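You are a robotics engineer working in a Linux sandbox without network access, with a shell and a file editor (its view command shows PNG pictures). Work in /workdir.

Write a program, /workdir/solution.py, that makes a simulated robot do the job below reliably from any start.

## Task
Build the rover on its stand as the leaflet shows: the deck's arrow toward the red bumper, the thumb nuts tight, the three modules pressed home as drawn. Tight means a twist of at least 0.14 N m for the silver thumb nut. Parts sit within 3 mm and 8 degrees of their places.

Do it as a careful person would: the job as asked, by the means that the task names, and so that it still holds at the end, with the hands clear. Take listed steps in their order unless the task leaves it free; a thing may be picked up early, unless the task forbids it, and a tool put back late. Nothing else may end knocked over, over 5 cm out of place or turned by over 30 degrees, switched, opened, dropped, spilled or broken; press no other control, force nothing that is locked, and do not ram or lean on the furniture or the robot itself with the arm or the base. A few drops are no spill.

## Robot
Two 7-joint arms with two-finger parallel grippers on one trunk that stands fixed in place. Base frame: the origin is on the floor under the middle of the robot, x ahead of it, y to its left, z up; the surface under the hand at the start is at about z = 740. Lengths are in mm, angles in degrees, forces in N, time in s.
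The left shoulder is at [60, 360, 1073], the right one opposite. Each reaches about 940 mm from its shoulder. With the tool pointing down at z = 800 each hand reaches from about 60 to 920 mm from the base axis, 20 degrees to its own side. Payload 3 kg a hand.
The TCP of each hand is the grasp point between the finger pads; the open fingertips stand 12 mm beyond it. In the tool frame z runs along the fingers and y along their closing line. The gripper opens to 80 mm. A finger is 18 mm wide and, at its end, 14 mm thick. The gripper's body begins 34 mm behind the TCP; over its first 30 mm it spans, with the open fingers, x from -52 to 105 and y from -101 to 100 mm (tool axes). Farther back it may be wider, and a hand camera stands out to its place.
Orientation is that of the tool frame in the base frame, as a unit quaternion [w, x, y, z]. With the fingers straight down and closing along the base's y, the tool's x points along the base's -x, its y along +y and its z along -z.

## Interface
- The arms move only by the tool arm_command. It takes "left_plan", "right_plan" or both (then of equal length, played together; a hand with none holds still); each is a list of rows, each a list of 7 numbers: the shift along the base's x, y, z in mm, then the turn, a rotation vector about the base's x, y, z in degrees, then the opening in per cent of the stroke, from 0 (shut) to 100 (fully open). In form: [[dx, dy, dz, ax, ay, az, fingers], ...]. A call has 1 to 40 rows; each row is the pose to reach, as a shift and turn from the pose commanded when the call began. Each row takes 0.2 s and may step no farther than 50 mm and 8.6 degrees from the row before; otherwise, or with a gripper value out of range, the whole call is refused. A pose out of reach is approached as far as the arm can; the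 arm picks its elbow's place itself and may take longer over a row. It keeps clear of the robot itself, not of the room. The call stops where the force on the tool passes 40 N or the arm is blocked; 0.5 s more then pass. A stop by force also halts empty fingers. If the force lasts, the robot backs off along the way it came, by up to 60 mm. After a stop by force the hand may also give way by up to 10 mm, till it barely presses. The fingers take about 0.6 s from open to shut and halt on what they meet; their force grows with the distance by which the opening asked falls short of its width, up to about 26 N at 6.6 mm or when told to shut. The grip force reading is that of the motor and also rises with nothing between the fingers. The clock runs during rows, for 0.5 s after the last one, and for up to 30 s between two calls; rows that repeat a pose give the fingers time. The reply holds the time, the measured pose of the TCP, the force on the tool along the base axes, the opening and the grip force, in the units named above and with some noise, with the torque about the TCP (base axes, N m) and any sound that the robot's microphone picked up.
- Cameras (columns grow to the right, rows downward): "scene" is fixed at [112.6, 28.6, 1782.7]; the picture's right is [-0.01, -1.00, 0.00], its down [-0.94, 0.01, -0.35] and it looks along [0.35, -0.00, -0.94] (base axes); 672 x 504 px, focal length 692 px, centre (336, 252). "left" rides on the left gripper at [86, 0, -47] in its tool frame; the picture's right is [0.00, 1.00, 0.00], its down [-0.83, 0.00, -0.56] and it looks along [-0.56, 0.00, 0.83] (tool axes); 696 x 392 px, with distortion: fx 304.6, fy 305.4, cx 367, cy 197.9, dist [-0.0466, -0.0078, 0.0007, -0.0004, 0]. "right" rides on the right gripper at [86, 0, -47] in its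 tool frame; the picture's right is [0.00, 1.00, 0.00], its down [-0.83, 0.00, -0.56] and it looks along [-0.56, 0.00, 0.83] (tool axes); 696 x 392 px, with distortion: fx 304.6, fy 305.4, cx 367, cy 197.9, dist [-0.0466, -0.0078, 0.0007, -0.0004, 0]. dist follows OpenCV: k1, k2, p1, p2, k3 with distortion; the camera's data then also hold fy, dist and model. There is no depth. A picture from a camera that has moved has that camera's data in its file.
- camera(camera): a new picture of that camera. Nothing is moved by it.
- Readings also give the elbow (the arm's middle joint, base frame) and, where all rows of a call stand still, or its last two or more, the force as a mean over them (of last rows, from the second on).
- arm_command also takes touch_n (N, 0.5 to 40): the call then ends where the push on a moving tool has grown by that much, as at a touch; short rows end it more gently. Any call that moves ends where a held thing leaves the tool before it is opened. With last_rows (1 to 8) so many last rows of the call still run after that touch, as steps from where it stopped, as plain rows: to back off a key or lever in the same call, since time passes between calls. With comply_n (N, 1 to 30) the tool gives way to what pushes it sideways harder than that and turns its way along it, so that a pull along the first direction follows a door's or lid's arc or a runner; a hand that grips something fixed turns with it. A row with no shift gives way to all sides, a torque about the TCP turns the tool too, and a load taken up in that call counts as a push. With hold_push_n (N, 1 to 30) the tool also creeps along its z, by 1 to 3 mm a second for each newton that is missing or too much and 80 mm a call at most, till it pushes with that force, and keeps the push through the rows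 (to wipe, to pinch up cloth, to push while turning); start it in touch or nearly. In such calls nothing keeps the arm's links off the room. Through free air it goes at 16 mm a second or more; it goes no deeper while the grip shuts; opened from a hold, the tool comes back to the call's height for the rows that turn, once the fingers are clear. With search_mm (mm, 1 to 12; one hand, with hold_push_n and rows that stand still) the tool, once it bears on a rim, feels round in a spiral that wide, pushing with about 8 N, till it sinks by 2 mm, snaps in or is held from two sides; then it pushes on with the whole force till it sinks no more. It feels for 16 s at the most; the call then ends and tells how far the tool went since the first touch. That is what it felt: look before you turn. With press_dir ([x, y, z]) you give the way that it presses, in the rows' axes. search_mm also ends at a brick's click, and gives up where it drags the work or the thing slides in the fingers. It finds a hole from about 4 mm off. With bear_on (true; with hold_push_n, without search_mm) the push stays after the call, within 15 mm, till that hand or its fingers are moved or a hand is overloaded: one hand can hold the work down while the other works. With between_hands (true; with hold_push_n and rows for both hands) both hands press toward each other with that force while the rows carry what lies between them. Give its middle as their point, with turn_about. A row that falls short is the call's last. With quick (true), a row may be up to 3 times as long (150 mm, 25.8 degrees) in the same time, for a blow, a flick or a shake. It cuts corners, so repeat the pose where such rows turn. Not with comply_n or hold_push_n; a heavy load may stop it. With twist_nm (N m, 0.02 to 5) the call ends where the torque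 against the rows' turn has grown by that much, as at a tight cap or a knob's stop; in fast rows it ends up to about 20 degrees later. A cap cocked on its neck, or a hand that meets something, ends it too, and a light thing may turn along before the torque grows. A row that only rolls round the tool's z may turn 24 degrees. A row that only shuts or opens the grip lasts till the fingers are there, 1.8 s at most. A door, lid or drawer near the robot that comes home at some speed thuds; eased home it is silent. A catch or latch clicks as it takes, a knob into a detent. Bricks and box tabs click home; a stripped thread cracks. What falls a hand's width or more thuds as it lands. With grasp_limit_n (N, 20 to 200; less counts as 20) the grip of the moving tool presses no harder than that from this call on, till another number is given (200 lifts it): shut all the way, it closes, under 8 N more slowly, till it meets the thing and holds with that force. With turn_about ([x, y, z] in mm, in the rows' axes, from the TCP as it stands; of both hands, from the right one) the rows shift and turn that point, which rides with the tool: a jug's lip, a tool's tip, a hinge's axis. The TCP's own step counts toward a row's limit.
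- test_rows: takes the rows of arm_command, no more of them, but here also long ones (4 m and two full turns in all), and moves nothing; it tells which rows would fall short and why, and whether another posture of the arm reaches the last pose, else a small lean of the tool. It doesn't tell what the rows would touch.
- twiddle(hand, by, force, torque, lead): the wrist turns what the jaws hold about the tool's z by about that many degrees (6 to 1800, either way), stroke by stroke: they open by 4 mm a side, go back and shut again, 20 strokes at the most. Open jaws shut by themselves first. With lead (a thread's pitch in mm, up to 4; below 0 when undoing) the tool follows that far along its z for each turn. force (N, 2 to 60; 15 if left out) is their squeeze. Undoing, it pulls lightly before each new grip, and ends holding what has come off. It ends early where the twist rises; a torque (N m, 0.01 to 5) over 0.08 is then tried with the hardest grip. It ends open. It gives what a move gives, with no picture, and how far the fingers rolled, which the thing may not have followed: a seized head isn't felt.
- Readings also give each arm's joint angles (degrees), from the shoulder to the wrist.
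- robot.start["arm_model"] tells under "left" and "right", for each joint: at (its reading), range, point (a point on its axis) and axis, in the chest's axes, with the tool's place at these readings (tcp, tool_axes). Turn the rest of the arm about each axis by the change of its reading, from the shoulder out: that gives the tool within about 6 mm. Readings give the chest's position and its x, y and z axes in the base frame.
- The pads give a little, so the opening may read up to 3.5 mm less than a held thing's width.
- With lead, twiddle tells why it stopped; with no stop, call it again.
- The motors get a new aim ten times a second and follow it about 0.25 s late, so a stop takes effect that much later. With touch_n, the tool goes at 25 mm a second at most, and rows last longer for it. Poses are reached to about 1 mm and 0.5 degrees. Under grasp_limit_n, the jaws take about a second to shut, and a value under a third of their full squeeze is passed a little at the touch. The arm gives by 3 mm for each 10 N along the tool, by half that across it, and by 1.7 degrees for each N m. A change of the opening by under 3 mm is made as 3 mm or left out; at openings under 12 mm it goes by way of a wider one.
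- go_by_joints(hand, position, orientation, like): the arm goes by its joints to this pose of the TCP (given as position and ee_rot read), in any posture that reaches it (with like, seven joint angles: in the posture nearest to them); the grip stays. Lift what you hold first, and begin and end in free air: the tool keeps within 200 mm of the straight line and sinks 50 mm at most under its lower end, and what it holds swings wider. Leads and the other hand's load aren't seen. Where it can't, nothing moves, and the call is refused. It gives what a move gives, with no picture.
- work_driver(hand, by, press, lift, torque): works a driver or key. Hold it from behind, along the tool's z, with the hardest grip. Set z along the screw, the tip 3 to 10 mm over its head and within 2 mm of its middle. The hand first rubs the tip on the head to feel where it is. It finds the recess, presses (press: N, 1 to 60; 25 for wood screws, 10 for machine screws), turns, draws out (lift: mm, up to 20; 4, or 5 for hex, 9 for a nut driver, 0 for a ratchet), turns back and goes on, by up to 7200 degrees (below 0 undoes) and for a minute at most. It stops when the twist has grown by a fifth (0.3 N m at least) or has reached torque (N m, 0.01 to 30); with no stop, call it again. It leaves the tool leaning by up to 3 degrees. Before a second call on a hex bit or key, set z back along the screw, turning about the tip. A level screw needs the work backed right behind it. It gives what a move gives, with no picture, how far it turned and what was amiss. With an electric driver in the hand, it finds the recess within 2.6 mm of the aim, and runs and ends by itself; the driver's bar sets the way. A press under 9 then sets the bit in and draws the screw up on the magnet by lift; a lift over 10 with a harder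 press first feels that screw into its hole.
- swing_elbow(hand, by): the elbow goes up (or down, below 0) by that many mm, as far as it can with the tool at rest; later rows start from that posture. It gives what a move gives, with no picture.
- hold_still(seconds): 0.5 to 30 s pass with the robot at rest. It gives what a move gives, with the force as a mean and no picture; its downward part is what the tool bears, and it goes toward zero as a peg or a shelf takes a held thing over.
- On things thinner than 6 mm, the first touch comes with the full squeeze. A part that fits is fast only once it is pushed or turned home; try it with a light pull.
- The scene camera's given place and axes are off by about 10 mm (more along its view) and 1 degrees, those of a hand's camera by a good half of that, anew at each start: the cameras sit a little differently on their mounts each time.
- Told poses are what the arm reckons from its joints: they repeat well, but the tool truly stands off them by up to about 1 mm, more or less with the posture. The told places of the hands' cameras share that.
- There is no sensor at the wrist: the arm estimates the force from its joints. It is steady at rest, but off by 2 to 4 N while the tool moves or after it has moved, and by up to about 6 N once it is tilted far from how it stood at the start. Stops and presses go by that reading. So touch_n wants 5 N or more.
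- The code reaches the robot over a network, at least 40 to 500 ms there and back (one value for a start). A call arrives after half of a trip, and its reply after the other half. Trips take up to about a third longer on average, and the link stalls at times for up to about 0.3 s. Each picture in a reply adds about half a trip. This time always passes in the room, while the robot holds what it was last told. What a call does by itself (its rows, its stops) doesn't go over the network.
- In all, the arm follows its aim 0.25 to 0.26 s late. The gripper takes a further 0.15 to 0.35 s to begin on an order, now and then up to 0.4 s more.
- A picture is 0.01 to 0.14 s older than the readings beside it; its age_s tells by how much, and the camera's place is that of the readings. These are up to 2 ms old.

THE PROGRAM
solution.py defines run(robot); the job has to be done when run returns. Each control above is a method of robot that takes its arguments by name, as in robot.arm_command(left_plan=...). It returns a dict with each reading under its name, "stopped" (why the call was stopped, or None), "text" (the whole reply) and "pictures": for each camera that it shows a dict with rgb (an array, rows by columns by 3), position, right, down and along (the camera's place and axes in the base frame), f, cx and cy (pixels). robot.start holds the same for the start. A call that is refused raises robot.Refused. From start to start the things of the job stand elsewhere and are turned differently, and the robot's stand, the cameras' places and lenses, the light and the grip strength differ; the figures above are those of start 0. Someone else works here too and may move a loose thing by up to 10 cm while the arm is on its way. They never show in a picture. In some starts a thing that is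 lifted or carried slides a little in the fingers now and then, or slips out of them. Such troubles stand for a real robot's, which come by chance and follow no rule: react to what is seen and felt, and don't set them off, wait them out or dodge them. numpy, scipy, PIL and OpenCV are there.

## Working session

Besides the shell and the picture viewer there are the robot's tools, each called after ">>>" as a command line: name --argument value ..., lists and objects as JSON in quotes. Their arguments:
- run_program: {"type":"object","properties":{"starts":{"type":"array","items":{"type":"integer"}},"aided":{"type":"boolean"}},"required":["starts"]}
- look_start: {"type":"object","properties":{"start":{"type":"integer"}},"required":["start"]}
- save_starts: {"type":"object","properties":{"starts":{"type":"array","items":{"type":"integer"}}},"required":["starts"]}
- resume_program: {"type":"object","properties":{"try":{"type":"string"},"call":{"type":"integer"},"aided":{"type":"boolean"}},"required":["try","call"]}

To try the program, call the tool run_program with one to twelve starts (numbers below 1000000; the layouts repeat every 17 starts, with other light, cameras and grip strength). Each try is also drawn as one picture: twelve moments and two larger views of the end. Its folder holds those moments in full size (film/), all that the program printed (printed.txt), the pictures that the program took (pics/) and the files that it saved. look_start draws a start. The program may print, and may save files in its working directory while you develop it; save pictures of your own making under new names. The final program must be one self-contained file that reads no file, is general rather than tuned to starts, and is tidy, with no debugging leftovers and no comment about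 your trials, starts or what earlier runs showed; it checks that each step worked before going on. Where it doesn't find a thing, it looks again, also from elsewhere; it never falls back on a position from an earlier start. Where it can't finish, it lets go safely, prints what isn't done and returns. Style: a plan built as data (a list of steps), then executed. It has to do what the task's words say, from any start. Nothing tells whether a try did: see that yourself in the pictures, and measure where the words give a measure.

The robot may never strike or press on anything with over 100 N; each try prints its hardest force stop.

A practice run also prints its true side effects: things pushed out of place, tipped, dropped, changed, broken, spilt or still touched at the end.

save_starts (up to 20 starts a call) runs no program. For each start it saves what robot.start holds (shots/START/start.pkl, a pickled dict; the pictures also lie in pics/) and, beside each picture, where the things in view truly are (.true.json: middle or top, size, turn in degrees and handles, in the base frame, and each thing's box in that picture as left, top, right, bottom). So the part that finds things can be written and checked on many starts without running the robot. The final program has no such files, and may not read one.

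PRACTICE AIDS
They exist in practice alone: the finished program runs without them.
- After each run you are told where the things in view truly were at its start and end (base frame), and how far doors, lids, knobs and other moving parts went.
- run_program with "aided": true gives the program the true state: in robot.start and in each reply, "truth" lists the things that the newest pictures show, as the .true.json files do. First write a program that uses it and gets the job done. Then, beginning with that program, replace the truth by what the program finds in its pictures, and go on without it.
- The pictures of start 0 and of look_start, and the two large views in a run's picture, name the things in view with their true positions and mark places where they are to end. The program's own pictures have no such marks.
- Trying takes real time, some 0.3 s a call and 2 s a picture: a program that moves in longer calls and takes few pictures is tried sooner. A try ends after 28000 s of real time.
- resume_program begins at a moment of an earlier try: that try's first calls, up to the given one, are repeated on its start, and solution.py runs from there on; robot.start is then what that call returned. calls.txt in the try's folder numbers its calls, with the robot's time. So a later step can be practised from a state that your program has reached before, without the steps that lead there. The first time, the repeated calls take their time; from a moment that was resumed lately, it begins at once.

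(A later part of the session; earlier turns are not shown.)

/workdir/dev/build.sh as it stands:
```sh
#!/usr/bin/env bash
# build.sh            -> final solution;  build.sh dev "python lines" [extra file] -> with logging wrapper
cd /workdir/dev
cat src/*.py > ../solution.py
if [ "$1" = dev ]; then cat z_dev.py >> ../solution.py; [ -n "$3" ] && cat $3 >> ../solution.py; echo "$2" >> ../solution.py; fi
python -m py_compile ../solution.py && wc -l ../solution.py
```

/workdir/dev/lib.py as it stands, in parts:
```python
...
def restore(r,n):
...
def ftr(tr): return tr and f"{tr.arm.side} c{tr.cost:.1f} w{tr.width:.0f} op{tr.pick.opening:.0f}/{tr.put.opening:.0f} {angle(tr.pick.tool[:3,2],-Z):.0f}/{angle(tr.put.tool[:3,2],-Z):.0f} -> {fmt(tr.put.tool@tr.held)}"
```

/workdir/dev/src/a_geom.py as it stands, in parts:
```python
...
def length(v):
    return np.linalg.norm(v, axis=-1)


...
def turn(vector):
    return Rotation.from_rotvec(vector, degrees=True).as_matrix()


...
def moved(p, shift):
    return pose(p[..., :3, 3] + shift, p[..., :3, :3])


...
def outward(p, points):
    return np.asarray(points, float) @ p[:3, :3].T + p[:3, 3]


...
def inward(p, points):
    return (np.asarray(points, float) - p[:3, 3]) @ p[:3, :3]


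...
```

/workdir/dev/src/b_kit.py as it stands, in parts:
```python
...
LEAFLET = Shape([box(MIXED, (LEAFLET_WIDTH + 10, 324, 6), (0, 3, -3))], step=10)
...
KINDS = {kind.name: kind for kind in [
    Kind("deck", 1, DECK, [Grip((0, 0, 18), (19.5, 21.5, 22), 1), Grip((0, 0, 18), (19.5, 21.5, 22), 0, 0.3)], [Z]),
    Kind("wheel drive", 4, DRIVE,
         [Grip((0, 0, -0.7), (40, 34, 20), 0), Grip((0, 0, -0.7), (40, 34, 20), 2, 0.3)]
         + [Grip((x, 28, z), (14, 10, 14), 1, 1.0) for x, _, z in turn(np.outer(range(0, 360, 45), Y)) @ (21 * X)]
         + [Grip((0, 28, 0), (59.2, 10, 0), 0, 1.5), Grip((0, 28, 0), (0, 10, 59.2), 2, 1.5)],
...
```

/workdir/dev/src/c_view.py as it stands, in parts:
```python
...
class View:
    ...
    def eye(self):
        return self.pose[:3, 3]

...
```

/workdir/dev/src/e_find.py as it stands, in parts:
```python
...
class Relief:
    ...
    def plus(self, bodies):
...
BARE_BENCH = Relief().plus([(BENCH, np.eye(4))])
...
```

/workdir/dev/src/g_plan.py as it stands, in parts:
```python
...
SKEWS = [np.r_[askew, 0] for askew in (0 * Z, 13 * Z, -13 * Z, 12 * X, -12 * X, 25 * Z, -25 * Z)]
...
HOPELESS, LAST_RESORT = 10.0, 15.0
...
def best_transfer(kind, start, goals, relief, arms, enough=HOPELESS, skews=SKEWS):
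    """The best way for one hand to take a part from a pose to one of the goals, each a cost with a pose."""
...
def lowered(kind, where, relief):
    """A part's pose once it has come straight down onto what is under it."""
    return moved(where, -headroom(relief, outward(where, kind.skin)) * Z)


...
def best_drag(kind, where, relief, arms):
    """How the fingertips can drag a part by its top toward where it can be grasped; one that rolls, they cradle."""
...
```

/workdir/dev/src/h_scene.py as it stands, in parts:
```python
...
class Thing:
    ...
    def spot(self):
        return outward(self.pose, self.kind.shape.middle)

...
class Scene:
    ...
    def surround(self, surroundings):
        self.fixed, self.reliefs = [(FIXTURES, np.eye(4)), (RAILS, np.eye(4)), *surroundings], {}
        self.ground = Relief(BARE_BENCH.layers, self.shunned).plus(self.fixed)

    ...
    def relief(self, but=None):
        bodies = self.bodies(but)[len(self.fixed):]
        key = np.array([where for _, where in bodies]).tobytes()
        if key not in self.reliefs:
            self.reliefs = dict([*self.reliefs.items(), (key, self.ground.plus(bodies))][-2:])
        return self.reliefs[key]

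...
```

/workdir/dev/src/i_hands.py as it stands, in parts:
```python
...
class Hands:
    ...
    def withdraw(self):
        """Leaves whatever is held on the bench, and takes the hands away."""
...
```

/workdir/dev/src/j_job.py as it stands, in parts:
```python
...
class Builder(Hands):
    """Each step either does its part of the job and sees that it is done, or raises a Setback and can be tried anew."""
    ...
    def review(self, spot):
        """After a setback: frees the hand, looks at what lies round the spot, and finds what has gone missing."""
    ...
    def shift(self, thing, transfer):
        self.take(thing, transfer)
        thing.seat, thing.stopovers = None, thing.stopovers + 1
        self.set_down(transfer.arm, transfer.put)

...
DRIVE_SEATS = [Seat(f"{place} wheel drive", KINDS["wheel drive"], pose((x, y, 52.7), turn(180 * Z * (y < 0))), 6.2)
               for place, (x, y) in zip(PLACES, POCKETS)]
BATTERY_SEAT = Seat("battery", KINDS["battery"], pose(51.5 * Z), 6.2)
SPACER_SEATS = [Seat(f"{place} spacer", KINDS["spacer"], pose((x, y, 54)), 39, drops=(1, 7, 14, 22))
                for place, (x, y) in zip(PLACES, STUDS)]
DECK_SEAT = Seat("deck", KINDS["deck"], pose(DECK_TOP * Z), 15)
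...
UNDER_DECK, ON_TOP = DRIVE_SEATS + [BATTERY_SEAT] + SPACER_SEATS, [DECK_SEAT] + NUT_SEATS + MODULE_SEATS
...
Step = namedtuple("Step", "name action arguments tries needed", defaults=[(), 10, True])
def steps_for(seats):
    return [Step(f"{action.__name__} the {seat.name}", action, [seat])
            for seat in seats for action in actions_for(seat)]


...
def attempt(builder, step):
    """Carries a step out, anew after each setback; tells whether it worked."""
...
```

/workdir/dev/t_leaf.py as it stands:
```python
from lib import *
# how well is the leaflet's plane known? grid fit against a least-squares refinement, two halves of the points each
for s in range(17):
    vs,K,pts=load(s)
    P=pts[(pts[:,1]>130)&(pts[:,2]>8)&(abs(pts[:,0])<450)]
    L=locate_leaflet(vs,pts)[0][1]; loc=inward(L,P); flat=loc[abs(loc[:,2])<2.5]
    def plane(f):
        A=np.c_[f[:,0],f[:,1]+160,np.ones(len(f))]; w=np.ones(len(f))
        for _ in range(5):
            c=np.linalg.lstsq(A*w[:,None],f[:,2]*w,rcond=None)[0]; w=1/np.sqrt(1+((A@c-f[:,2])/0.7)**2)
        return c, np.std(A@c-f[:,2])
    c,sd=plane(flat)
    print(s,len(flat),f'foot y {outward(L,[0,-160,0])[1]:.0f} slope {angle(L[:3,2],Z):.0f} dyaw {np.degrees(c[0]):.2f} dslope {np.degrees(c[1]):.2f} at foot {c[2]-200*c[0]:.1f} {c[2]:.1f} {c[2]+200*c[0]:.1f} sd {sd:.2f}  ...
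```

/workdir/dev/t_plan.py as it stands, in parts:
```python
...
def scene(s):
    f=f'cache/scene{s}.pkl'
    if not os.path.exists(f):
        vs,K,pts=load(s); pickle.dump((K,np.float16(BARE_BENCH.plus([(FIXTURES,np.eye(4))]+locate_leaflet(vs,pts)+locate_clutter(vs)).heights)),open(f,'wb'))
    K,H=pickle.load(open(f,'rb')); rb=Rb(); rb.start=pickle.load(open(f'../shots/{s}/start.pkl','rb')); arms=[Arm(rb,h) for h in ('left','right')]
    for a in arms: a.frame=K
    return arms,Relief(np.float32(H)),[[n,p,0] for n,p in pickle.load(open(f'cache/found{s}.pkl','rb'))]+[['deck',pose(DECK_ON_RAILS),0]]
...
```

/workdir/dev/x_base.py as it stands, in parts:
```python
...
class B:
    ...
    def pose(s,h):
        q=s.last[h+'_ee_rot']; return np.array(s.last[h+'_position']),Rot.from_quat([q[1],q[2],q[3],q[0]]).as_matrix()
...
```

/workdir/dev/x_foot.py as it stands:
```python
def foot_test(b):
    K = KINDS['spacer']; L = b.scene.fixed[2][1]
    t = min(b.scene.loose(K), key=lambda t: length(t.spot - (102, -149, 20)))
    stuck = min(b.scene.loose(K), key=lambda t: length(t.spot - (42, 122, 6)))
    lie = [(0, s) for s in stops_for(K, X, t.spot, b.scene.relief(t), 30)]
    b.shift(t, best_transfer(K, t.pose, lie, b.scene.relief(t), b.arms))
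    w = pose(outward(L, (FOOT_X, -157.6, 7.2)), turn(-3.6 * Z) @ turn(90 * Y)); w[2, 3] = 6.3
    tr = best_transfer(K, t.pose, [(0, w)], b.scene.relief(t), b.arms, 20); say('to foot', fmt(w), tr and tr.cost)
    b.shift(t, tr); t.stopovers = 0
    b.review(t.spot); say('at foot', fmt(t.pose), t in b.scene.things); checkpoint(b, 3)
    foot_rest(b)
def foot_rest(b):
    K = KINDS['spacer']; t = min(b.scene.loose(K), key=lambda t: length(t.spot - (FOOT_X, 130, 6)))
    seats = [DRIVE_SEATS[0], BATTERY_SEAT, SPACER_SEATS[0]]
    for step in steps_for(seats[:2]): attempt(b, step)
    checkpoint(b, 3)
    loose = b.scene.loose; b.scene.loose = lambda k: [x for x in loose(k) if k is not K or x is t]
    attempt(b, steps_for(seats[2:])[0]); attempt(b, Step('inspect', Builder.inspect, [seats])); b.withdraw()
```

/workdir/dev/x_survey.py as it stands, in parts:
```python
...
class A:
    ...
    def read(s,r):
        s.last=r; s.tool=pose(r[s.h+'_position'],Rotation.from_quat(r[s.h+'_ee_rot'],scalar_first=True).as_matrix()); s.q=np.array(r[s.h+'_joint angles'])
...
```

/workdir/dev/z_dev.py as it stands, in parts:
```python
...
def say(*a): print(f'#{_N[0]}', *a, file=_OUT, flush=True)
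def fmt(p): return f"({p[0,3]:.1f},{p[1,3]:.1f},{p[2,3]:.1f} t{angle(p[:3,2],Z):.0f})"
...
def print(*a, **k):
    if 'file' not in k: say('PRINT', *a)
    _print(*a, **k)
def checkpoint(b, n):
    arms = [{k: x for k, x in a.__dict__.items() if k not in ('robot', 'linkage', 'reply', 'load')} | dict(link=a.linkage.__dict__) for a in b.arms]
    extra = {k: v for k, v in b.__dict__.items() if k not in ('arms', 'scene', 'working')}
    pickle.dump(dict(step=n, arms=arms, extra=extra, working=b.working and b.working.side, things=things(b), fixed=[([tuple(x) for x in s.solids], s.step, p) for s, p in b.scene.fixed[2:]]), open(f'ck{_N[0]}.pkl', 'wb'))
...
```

```bash
cd /workdir/dev; python - <<'E'
s=open('x_foot.py').read()
a=s.index("    lie = "); b=s.index("    b.shift(t, tr)")
s=s[:a]+'''    lie = [(0, pose((-60, -145, 14), turn(90 * Y))), (0, pose((-60, -145, 14), turn(-90 * Y)))]
    lie += [(1, pose((x, -145, 14), turn(a * Z) @ turn(90 * Y))) for x in (-60, -30) for a in range(0, 360, 30)]
    b.shift(t, best_transfer(K, t.pose, lie, b.scene.relief(t), b.arms, 15)); b.review(t.spot)
    w = pose(outward(L, (FOOT_X, -156.8, 6.45)), L[:3, :3] @ turn(90 * Y))
    a = best_transfer(K, w, [(0, t.pose), (0, t.pose @ pose(axes=turn(180 * X)))], b.scene.relief(t), b.arms, 20, SKEWS[:1]); say('to foot', fmt(w), a and a.cost)
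    tr = a._replace(pick=a.put, put=a.pick)
'''+s[b:]
open('x_foot.py','w').write(s)
E
bash build.sh dev 'RESUME="/workdir/runs/035_start514/ck81.pkl"; ONLY=foot_test; FOOT_X=-85' x_foot.py
```

```text
2565 ../solution.py
```

>>> resume_program --try "035_start514" --call 225 --aided true

```text
start 514: the program crashed; ended at 353 s after 15 calls; force stops 0; side effects: none; picture: runs/037_start514/film.png
truly, at the start (base frame, mm): wheel drive middle [365.0, 252.0, 768.0], turned -5.0 degrees; wheel drive middle [339.0, 338.0, 768.0], turned 81.0 degrees; wheel drive middle [617.0, 409.0, 763.0], turned -69.0 degrees; wheel drive middle [535.0, 313.0, 771.0], turned 76.0 degrees; rover battery middle [409.0, 128.0, 757.0], turned -46.0 degrees; deck spacer middle [359.0, -20.0, 760.0], turned 176.0 degrees; deck spacer middle [426.0, -169.0, 760.0], turned 53.0 degrees; deck spacer middle [605.0, -27.0, 746.0], turned 93.0 degrees; deck spacer middle [389.0, -186.0, 760.0], turned -161.0 degrees; rover deck middle [528.0, -173.0, 781.0], turned -90.0 degrees; silver thumb nut middle [307.0, 106.0, 750.0], turned -90.0 degrees; silver thumb nut middle [302.0, -19.0, 750.0], turned -90.0 degrees; silver thumb nut middle [306.0, -103.0, 749.0], turned -92.0 degrees; silver thumb nut middle [342.0, -233.0, 754.0], turned -131.0 degrees; motor driver middle [408.0, -237.0, 757.0], turned -60.0 degrees; rover controller middle [388.0, -373.0, 746.0], turned 176.0 degrees
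truly, at the end (base frame, mm): wheel drive middle [365.0, 252.0, 768.0], turned -5.0 degrees; wheel drive middle [339.0, 338.0, 768.0], turned 81.0 degrees; wheel drive middle [617.0, 409.0, 763.0], turned -69.0 degrees; wheel drive middle [535.0, 313.0, 771.0], turned 76.0 degrees; rover battery middle [352.0, 42.0, 757.0], turned -133.0 degrees; deck spacer middle [359.0, -20.0, 760.0], turned -176.0 degrees; deck spacer middle [426.0, -169.0, 760.0], turned 53.0 degrees; deck spacer middle [631.0, 40.0, 746.0], turned -3.0 degrees; deck spacer middle [389.0, -186.0, 760.0], turned -161.0 degrees; rover deck middle [528.0, -173.0, 781.0], turned -90.0 degrees; silver thumb nut middle [307.0, 106.0, 750.0], turned -90.0 degrees; silver thumb nut middle [302.0, -19.0, 750.0], turned -90.0 degrees; silver thumb nut middle [342.0, -233.0, 754.0], turned -131.0 degrees; motor driver middle [408.0, -237.0, 757.0], turned -60.0 degrees; rover controller middle [388.0, -373.0, 746.0], turned 176.0 degrees; range sensor middle [451.0, -351.0, 749.0], turned -133.0 degrees
Traceback (most recent call last):
  File "solution.py", line 2536, in run
    if callable(ONLY): ONLY(b)
                       ~~~~^^^
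  File "solution.py", line 2551, in foot_test
    b.shift(t, best_transfer(K, t.pose, lie, b.scene.relief(t), b.arms, 15)); b.review(t.spot)
    ~~~~~~~^^^^^^^^^^^^^^^^^^^^^^^^^^^^^^^^^^^^^^^^^^^^^^^^^^^^^^^^^^^^^^^^^
  File "solution.py", line 2113, in shift
    self.set_down(transfer.arm, transfer.put)
    ~~~~~~~~~~~~~^^^^^^^^^^^^^^^^^^^^^^^^^^^^
  File "solution.py", line 1870, in set_down
    self.travel(arm, moved(put.tool, 22 * Z))
    ~~~~~~~~~~~^^^^^^^^^^^^^^^^^^^^^^^^^^^^^^
  File "solution.py", line 1757, in travel
    raise arm.stoppage()
<run_path>.Setback: the right hand didn't get all the way (stopped in row 4 (right hand): the held thing left the tool; the commanded pose is now the measured one)
```

```bash
cd /workdir/dev; ./L 37/514 0 400 | ./F 150 | grep -v "confirm" | head -30
```

```text
#81 TAKE spacer (102.2,-149.3,19.9 t1) right c8.9 w12 op21/26 60/30 -> (-60.0,-145.0,14.0 t90)
#82 . go_ l 0 [400.1,399.7,1200.6] F [-0.3,0.9,-2.6] op 79.7 0.1
#83 . go_ r 0 [325.0,-23.3,850.0] F [1.3,0.5,0.5] op 80.0 0.0
#85 look
#86 . arm r 2 [325.2,-23.6,850.0] F [1.3,-0.1,0.5] op 20.8 0.0
#87 . go_ r 0 [305.3,-28.0,819.0] F [2.1,0.2,-1.1] op 20.8 0.0
#88 . arm r 3 [304.9,-28.5,794.9] F [2.8,1.7,0.9] op 20.8 0.1
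#90 look
#90 refind 0.5 0.2 0.3 0.4 0.5 0.0
#91 . arm r 6 [330.4,-24.7,780.0] F [2.5,0.6,0.1] op 20.8 0.1
#91 settle True 1 -0.2 -0.3 0.0 -0.2 0.1 -0.1
#92 . arm r 5 [348.2,-22.1,770.1] F [2.1,1.7,0.8] op 20.8 0.1
#92 settle True 1 -0.1 0.4 0.1 -0.2 0.1 -0.1
#93 . arm r 2 [348.2,-22.1,770.0] F [2.2,1.8,0.8] op 11.2 30.1
#94 . arm r 4 [347.6,-22.4,778.7] F [3.4,0.4,-1.3] op 11.2 29.9
#95 . arm r 2 [347.9,-22.6,793.0] F [3.3,1.1,-1.2] op 11.2 30.0
#96 . arm r 4 [347.3,-22.2,853.6] F [3.1,1.5,-0.7] op 0.0 23.4
#96 NOTE ['stopped in row 4 (right hand): the held thing left the tool; the commanded pose is now the measured one']
#96 CRASH Traceback (most recent call last):
 File "solution.py",line 2536,in run
 if callable(ONLY): ONLY(b)
 ~~~~^^^
 File "solution.py",line 2551,in foot_test
 b.shift(t,best_transfer(K,t.pose,lie,b.scene.relief(t),b.arms,15)); b.review(t.spot)
 ~~~~~~~^^^^^^^^^^^^^^^^^^^^^^^^^^^^^^^^^^^^^^^^^^^^^^^^^^^^^^^^^^^^^^^^^
 File "solution.py",line 2113,in shift
 self.set_down(transfer.arm,transfer.put)
 ~~~~~~~~~~~~~^^^^^^^^^^^^^^^^^^^^^^^^^^^^
 File "solution.py",line 1870,in set_down
 self.travel(arm,moved(put.tool,22 * Z))
```

```bash
cd /workdir/dev; cat > x_foot.py <<'E'
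K_ = KINDS['spacer']
def mine(b, near): return min(b.scene.loose(K_), key=lambda t: length(t.spot - near))
def lay(b):
    t = mine(b, (40, -149, 20))
    if abs(t.pose[2, 2]) < 0.3 and length(t.spot[:2] - (-45, -145)) < 40: return
    lie = [(0, pose((x, -145, 14), turn(a * Z) @ turn(90 * Y))) for x in (-60, -30, 0) for a in range(0, 360, 30)]
    b.shift(t, best_transfer(K_, t.pose, lie, b.scene.relief(t), b.arms, 15)); b.review(t.spot)
def to_foot(b):
    lay(b); t = mine(b, (-30, -145, 14)); L = b.scene.fixed[2][1]
    w = pose(outward(L, (FOOT_X, -156.8, 6.45)), L[:3, :3] @ turn(90 * Y))
    a = best_transfer(K_, w, [(0, t.pose), (0, t.pose @ pose(axes=turn(180 * X)))], b.scene.relief(t), b.arms, 20, SKEWS[:1]); say('to foot', fmt(w), a and a.cost)
    if not a: return
    b.shift(t, a._replace(pick=a.put, put=a.pick)); t.stopovers = 0
    b.review(t.spot); say('at foot', fmt(t.pose), t in b.scene.things); checkpoint(b, 3)
def foot_test(b):
    attempt(b, Step('to foot', to_foot, tries=4))
    if mine(b, (FOOT_X, 130, 6)).spot[0] < 0: foot_rest(b)
def foot_rest(b):
    seats = [DRIVE_SEATS[0], BATTERY_SEAT, SPACER_SEATS[0]]
    for step in steps_for(seats[:2]): attempt(b, step)
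    checkpoint(b, 3)
    loose = b.scene.loose; b.scene.loose = lambda k: [x for x in loose(k) if k is not K_ or x.spot[0] < 20 or x.stopovers]
    attempt(b, steps_for(seats[2:])[0]); attempt(b, Step('inspect', Builder.inspect, [seats])); b.withdraw()
E
bash build.sh dev 'RESUME="/workdir/runs/035_start514/ck81.pkl"; ONLY=foot_test; FOOT_X=-85' x_foot.py
```

```text
2568 ../solution.py
```

>>> resume_program --try "035_start514" --call 225 --aided true

```text
start 514: the program ran to its end; ended at 841 s after 307 calls; force stops 0; side effects: none; picture: runs/038_start514/film.png
truly, at the start (base frame, mm): wheel drive middle [365.0, 252.0, 768.0], turned -5.0 degrees; wheel drive middle [339.0, 338.0, 768.0], turned 81.0 degrees; wheel drive middle [617.0, 409.0, 763.0], turned -69.0 degrees; wheel drive middle [535.0, 313.0, 771.0], turned 76.0 degrees; rover battery middle [409.0, 128.0, 757.0], turned -46.0 degrees; deck spacer middle [359.0, -20.0, 760.0], turned 176.0 degrees; deck spacer middle [426.0, -169.0, 760.0], turned 53.0 degrees; deck spacer middle [605.0, -27.0, 746.0], turned 93.0 degrees; deck spacer middle [389.0, -186.0, 760.0], turned -161.0 degrees; rover deck middle [528.0, -173.0, 781.0], turned -90.0 degrees; silver thumb nut middle [307.0, 106.0, 750.0], turned -90.0 degrees; silver thumb nut middle [302.0, -19.0, 750.0], turned -90.0 degrees; silver thumb nut middle [306.0, -103.0, 749.0], turned -92.0 degrees; silver thumb nut middle [342.0, -233.0, 754.0], turned -131.0 degrees; motor driver middle [408.0, -237.0, 757.0], turned -60.0 degrees; rover controller middle [388.0, -373.0, 746.0], turned 176.0 degrees
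truly, at the end (base frame, mm): wheel drive middle [365.0, 252.0, 768.0], turned -5.0 degrees; wheel drive middle [339.0, 338.0, 768.0], turned 81.0 degrees; wheel drive middle [617.0, 409.0, 763.0], turned -69.0 degrees; wheel drive middle [542.0, 166.0, 793.0], turned 90.0 degrees; rover battery middle [509.0, 82.0, 792.0], turned -90.0 degrees; deck spacer middle [545.0, 122.0, 794.0], turned -49.0 degrees; deck spacer middle [426.0, -169.0, 760.0], turned 53.0 degrees; deck spacer middle [631.0, 40.0, 746.0], turned -3.0 degrees; deck spacer middle [389.0, -186.0, 760.0], turned -161.0 degrees; rover deck middle [528.0, -173.0, 781.0], turned -90.0 degrees; silver thumb nut middle [306.0, 106.0, 750.0], turned -90.0 degrees; silver thumb nut middle [302.0, -19.0, 750.0], turned -90.0 degrees; silver thumb nut middle [306.0, -103.0, 749.0], turned -92.0 degrees; silver thumb nut middle [342.0, -233.0, 754.0], turned -131.0 degrees; motor driver middle [408.0, -237.0, 757.0], turned -60.0 degrees; rover controller middle [388.0, -373.0, 746.0], turned 176.0 degrees
```

```bash
cd /workdir/dev; ./L 38/514 0 4000 | ./F 130 | grep "TAKE\|foot\|STEP\|PRINT\|DRAG\|refind\|held\|NOTE\|END\|op 2[0-5]\.[0-9] [12]"
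```

```text
#81 STEP -1 to foot sim 0 real 0 cpu 1
#81 TAKE spacer (102.2,-149.3,19.9 t1) right c7.9 w12 op21/26 60/30 -> (-60.0,-145.0,14.0 t90)
#90 refind 0.4 0.3 0.3 0.4 0.5 0.0
#101 held 1.3 0.4 -0.8 -0.5 2.2 0.0
#124 to foot (-92.0,131.5,6.0 t90) 6.506147181058708
#124 TAKE spacer (-61.2,-145.4,13.7 t90) left c6.5 w24 op38/38 8/8 -> (-92.0,131.5,6.0 t90)
#131 refind 0.4 0.5 0.6 -0.0 0.0 -0.9
#134 . arm l 2 [365.3,148.2,768.8] F [-1.1,-1.1,-1.2] op 23.4 29.8
#135 . arm l 4 [365.0,148.1,777.5] F [-1.7,-1.3,-3.8] op 23.4 29.4
#138 . go_ l 0 [630.2,174.6,865.1] F [-0.5,-0.7,0.6] op 23.4 29.7
#141 held 2.9 0.0 -1.5 0.8 0.8 -0.0
#142 . arm l 6 [630.7,174.9,759.2] F [-1.8,0.6,6.2] op 23.4 29.7
#166 at foot (-92.2,132.6,6.0 t89) True
#166 STEP 3 place the rear left wheel drive sim 468 real 112 cpu 9
#166 TAKE wheel drive (-232.3,20.1,28.1 t25) left c2.0 w10 op24/24 25/0 -> (-84.0,26.0,52.7 t0)
#173 refind 0.1 0.2 -0.2 0.4 0.4 -0.1
#183 held 0.0 0.1 -0.3 0.2 -0.2 -0.1
#198 STEP 7 place the battery sim 513 real 162 cpu 13
#198 TAKE battery (40.7,-155.8,17.6 t0) left c0.2 w36 op50/50 0/0 -> (0.0,0.0,51.5 t0)
#206 refind -0.3 1.0 0.3 -0.2 -0.3 0.1
#216 held 0.1 0.4 0.3 -0.0 0.1 0.0
#227 STEP 8 place the rear left spacer sim 550 real 205 cpu 16
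#227 DRAG spacer False (-92.2,132.6,6.0 t89) (-92.2,132.6,6.0 t89)
#227 TAKE wheel drive (-84.1,26.8,52.7 t0) left c6.9 w40 op49/54 0/26 -> (36.2,-148.7,25.1 t26)
#235 refind 0.2 0.6 0.7 -0.4 1.0 -0.1
#245 held -0.3 0.3 -0.7 0.0 -0.2 0.2
#248 TAKE spacer (-92.2,132.6,6.0 t89) left c14.0 w24 op38/38 8/7 -> (-340.0,-45.0,14.0 t90)
#259 refind -0.2 0.1 -0.1 -0.0 -0.7 -0.6
#263 . arm l 2 [629.7,175.2,758.0] F [0.8,0.6,-1.0] op 23.4 29.8
#264 . arm l 4 [629.7,175.1,765.2] F [0.8,1.0,-2.9] op 23.4 29.8
#265 . arm l 2 [629.7,175.4,780.4] F [0.1,-0.1,-2.3] op 23.4 29.8
#266 . arm l 3 [630.0,175.2,816.7] F [-0.2,-0.9,-3.7] op 23.4 29.6
#267 . go_ l 0 [455.4,420.8,816.6] F [-0.2,-1.5,-1.5] op 23.4 29.4
#270 held 0.1 0.0 -0.2 -0.0 -0.0 0.0
#273 TAKE spacer (-339.8,-45.1,14.0 t90) left c4.1 w12 op26/26 30/50 -> (-330.0,-35.0,20.0 t10)
#280 refind -0.1 0.2 0.0 -0.0 0.0 0.6
#295 held 0.0 0.3 -0.0 0.0 -0.2 0.0
#298 TAKE spacer (-330.1,-35.4,19.9 t0) left c0.0 w12 op26/26 0/0 -> (-40.0,36.0,55.0 t0)
#304 refind -1.8 0.8 -0.3 0.0 0.0 0.0
#318 held -0.0 -0.2 -0.4 -0.0 -0.0 -0.0
#341 STEP -1 inspect sim 774 real 476 cpu 109
#354 TAKE wheel drive (36.5,-148.3,25.1 t26) left c1.3 w40 op54/49 26/0 -> (-84.0,26.0,52.7 t0)
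#362 refind -0.8 1.0 -0.3 -0.0 -0.0 0.0
#372 held -0.3 -0.0 -1.4 0.0 -0.8 0.0
#386 END sim 840 real 540 cpu 113 mem 427
```

View /workdir/runs/038_start514/film.png

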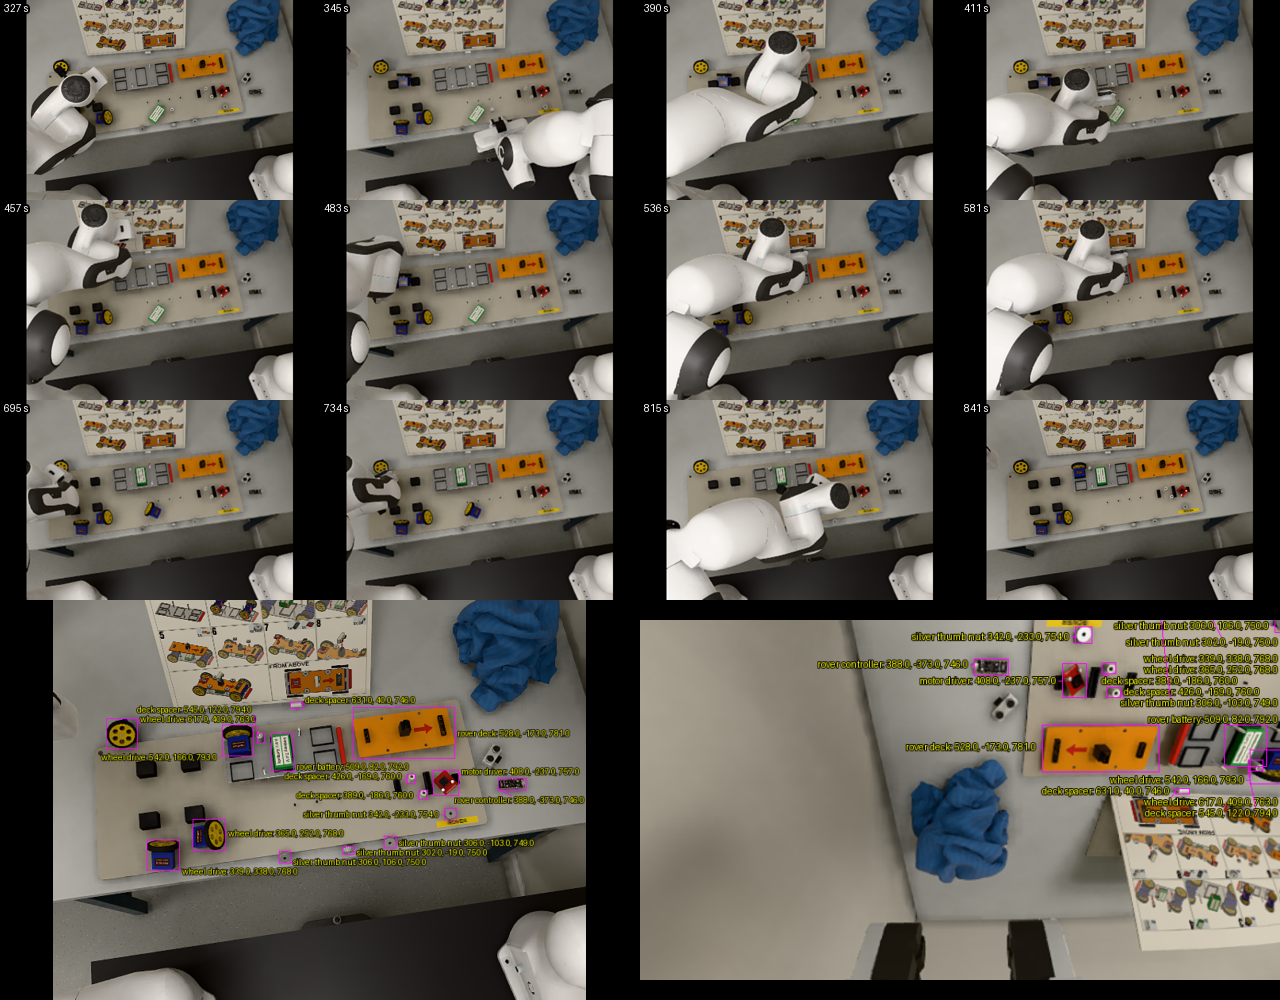

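```bash
cd /workdir/dev; cat > t_foot9.py <<'E'
from lib import *
from multiprocessing import Pool
B=restore('35/514',81); K=KINDS['thumb nut']; L0=B.scene.fixed[2][1]; rest=B.scene.fixed[3:]
def one(a):
    dy,x,how=a
    L=moved(L0,dy*Y); B.scene.surround([(LEAFLET,L)]+rest)
    ax={'flat':np.eye(3),'over':turn(180*X),'rim':turn(-3.4*Z)@turn(90*Y)}[how]
    w=lowered(K,pose(outward(L,(x,-160,0))-30*Y+30*Z,ax),BARE_BENCH)
    while inward(L,outward(w,K.skin))[:,2].min()>0.3: w=moved(w,0.2*Y)
    rel=B.scene.ground.plus([(s.kind.shape,s.pose) for s in UNDER_DECK+[DECK_SEAT]])
    t=best_transfer(K,w,[(0,moved(w,100*Z))],rel,B.arms,LAST_RESORT); d=None if t else best_drag(K,w,rel,B.arms)
    return a,w[:3,3].round(),t and ftr(t)[:28],d and (round(d.cost),d.shift.round())
with Pool(2) as P:
    for r in P.imap(one,[(dy,x,how) for how in ('flat','rim') for dy in (0,24,43) for x in (-150,-85,-40,0,45)]): print(*r,flush=True)
E
time python t_foot9.py; python t_leaf.py | cut -c1-30
```

```text
(0, -150, 'flat') [-157.  130.    6.] left c1.8 w21 op35/35 8/8 -> None
(0, -85, 'flat') [-92. 126.   6.] None (4, array([-26., -15.,   0.]))
(0, -40, 'flat') [-47. 124.   6.] None None
(0, 0, 'flat') [ -7. 121.   6.] None None
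(0, 45, 'flat') [ 38. 118.   6.] None None
(24, -150, 'flat') [-157.  154.    6.] left c1.8 w21 op35/35 8/8 -> None
(24, -85, 'flat') [-92. 150.   6.] None (9, array([-10.,   0.,   0.]))
(24, -40, 'flat') [-47. 148.   6.] None (8, array([ 17., -10.,   0.]))
(24, 0, 'flat') [ -7. 145.   6.] left c4.6 w21 op35/35 30/30  None
(24, 45, 'flat') [ 38. 142.   6.] None (8, array([-7., -7.,  0.]))
(43, -150, 'flat') [-157.  173.    6.] left c1.8 w21 op35/35 8/8 -> None
(43, -85, 'flat') [-92. 169.   6.] right c7.6 w21 op35/35 30/30 None
(43, -40, 'flat') [-47. 167.   6.] right c4.9 w21 op30/35 30/30 None
(43, 0, 'flat') [ -7. 164.   6.] left c4.1 w21 op35/35 30/30  None
(43, 45, 'flat') [ 38. 161.   6.] left c4.4 w21 op35/35 30/30  None
(0, -150, 'rim') [-157.  133.   11.] right c7.4 w12 op30/26 30/15 None
(0, -85, 'rim') [-92. 129.  11.] None None
(0, -40, 'rim') [-47. 126.  11.] None None
(0, 0, 'rim') [ -7. 124.  11.] None None
(0, 45, 'rim') [ 38. 121.  11.] None None
(24, -150, 'rim') [-157.  157.   11.] right c5.6 w12 op26/26 30/30 None
(24, -85, 'rim') [-92. 153.  11.] None None
(24, -40, 'rim') [-47. 150.  11.] None None
(24, 0, 'rim') [ -7. 148.  11.] right c4.0 w12 op26/26 30/15 None
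(24, 45, 'rim') [ 38. 145.  11.] right c5.3 w12 op26/26 30/15 None
(43, -150, 'rim') [-157.  176.   11.] None None
(43, -85, 'rim') [-92. 172.  11.] right c5.4 w12 op26/26 30/15 None
(43, -40, 'rim') [-47. 169.  11.] right c4.9 w12 op26/26 30/15 None
(43, 0, 'rim') [ -7. 167.  11.] right c3.1 w12 op26/26 30/15 None
(43, 45, 'rim') [ 38. 164.  11.] right c3.0 w12 op26/26 30/15 None
0 436 foot y 173 slope 60 dyaw
1 800 foot y 174 slope 60 dyaw
2 538 foot y 171 slope 60 dyaw
3 492 foot y 164 slope 60 dyaw
4 796 foot y 130 slope 60 dyaw
5 398 foot y 170 slope 60 dyaw
6 603 foot y 172 slope 60 dyaw
7 558 foot y 154 slope 60 dyaw
8 349 foot y 180 slope 60 dyaw
9 264 foot y 174 slope 60 dyaw
10 266 foot y 179 slope 60 dya
11 353 foot y 163 slope 60 dya
12 238 foot y 154 slope 60 dya
13 315 foot y 167 slope 60 dya
14 335 foot y 167 slope 60 dya
15 354 foot y 169 slope 60 dya
16 247 foot y 174 slope 60 dya
real	0m55.205s
user	1m31.879s
sys	0m1.464s
```

```bash
cd /workdir/dev; bash build.sh; python lint.py; md5sum ../solution.py; rm -rf src_039; cp -r src src_039; (python dry.py "range(0,17,2)" > /tmp/dry0.txt 2>&1 &) ; timeout 570 python dry.py "range(1,17,2)" > /tmp/dry1.txt 2>&1; cut -c1-200 /tmp/dry0.txt /tmp/dry1.txt | tail -40
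```

```text
2451 ../solution.py

0331f88d852adc8fb6696ff439f99051  ../solution.py
0 86s [spa(70,69,t2) r0.3 7/7 t0]; [thu(38,-58,t3) l2.3 18/15 t0]; [con(111,-75,t4) r2.6 4/8 t0]; [thu(-177,-206,t89) l3.7 10/42 t0]; [ran(272,114,t92) r8.0 2/0 t90]; ran(-41,-169,t90) r4.7 45/45
2 121s whe(-194,-176,t27) r3.7 12/15; [thu(172,-202,t50) l2.9 21/5 t0]; [thu(-106,-207,t90) r4.9 15/35 t0]; [mot(401,-47,t0) r3.8 7/8 t0]; [ran(422,-131,t93) r12.1 16/15 t90]; ran(147,-168,t90) r4.7 4
4 131s [spa(110,98,t92) l12.6 2/0 t90]; [whe(-257,-176,t26) l4.8 19/19 t26]; [spa(40,-165,t90) l6.5 30/50 t0]; [thu(101,-206,t90) l3.4 23/28 t0]; [ran(430,-54,t92) r7.8 10/7 t90]; ran(148,-168,t90) r4
6 61s [thu(-3,93,t20) l2.5 5/15 t0]; [con(60,97,t47) r6.4 17/30 t0]; [ran(405,-115,t97) r7.7 7/0 t90]; ran(146,-166,t90) r4.1 45/45
8 70s [whe(-171,-29,t89) l10.9 7/6 t90]; [whe(-348,-34,t90) l7.0 47/51 t26]; [ran(407,-13,t96) r7.7 6/0 t90]; ran(-63,-158,t90) r4.4 45/45
1 127s [whe(-367,-162,t26) l5.4 34/34 t26]; [thu(-120,-203,t21) r3.7 21/7 t0]; [thu(314,-203,t21) r4.1 33/12 t0]; ran(408,-132,t100) r5.8 48/52
3 154s [spa(53,97,t88) r10.6 5/0 t90]; [thu(34,-104,t2) r1.4 2/0 t0]; [thu(27,-65,t2) r1.6 16/15 t0]; [whe(-168,-35,t89) l11.3 6/6 t90]; [whe(-348,-136,t90) l6.9 47/51 t26]; [spa(70,-175,t90) l5.1 52/
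5 61s [con(121,121,t5) r1.9 16/15 t0]; [thu(-219,-207,t89) r3.3 14/35 t0]; [ran(415,-105,t93) r6.6 3/0 t90]; ran(146,-166,t90) r4.1 45/45
7 66s [spa(90,70,t0) l0.1 0/0 t0]; [thu(25,57,t1) l1.3 8/7 t0]; [con(281,-61,t45) r3.9 23/23 t0]; [ran(430,-88,t93) r8.9 3/0 t90]; ran(-73,-148,t90) r4.7 45/45
9 93s [thu(16,62,t1) l1.5 15/15 t0]; [thu(344,-202,t53) r3.6 15/28 t0]; ran(368,-96,t91) r4.4 46/45
11 24s ran(219,-58,t90) r4.3 45/45
```

```bash
cd /workdir/dev; timeout 500 python dry.py "[13,15]" > /tmp/dry2.txt 2>&1; while pgrep -f dry.py >/dev/null; do sleep 5; done; tail -n +6 /tmp/dry0.txt | cut -c1-260; cut -c1-260 /tmp/dry2.txt; grep -ci "fail\|error\|setback" /tmp/dry[012].txt; md5sum ../solution.py
```

```text
10 102s [whe(-181,126,t89) l12.6 15/16 t90]; [whe(-344,-51,t90) l7.0 47/51 t26]; [thu(2,-207,t88) l3.5 18/35 t0]
12 196s [spa(31,99,t91) r11.6 4/0 t90]; [spa(63,119,t1) r0.9 1/0 t0]; [con(156,-72,t1) r1.0 7/7 t0]; [spa(-0,-175,t90) l5.7 52/28 t0]; [spa(304,97,t90) r12.4 2/0 t90]; [spa(-280,18,t90) l4.3 30/50 t0]; [thu(-195,-205,t91) r3.4 18/35 t0]; [ran(349,-120,t89) r8.
14 69s [thu(24,-59,t2) l1.9 17/15 t0]; [ran(207,104,t101) r19.0 13/0 t90]; [whe(-317,-44,t26) l3.5 4/4 t26]; [ran(-103,-142,t90) r9.2 0/0 t90]; ran(-49,-159,t90) r5.2 45/45
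16 84s [thu(15,-63,t2) l1.6 15/15 t0]; [thu(351,-201,t53) r3.6 15/28 t0]; [con(217,91,t2) r3.0 2/0 t0]; [ran(302,-67,t102) r7.1 12/0 t90]; ran(-102,-158,t90) r4.4 45/45
13 53s [thu(-7,-64,t1) r1.8 8/7 t0]; [ran(237,-68,t89) r7.5 1/0 t90]; ran(-62,-148,t90) r4.5 45/45
15 24s [ran(404,-89,t102) r9.5 27/15 t90]; ran(-80,-149,t90) r4.9 45/45
/tmp/dry0.txt:0
/tmp/dry1.txt:0
/tmp/dry2.txt:0
0331f88d852adc8fb6696ff439f99051  ../solution.py
```

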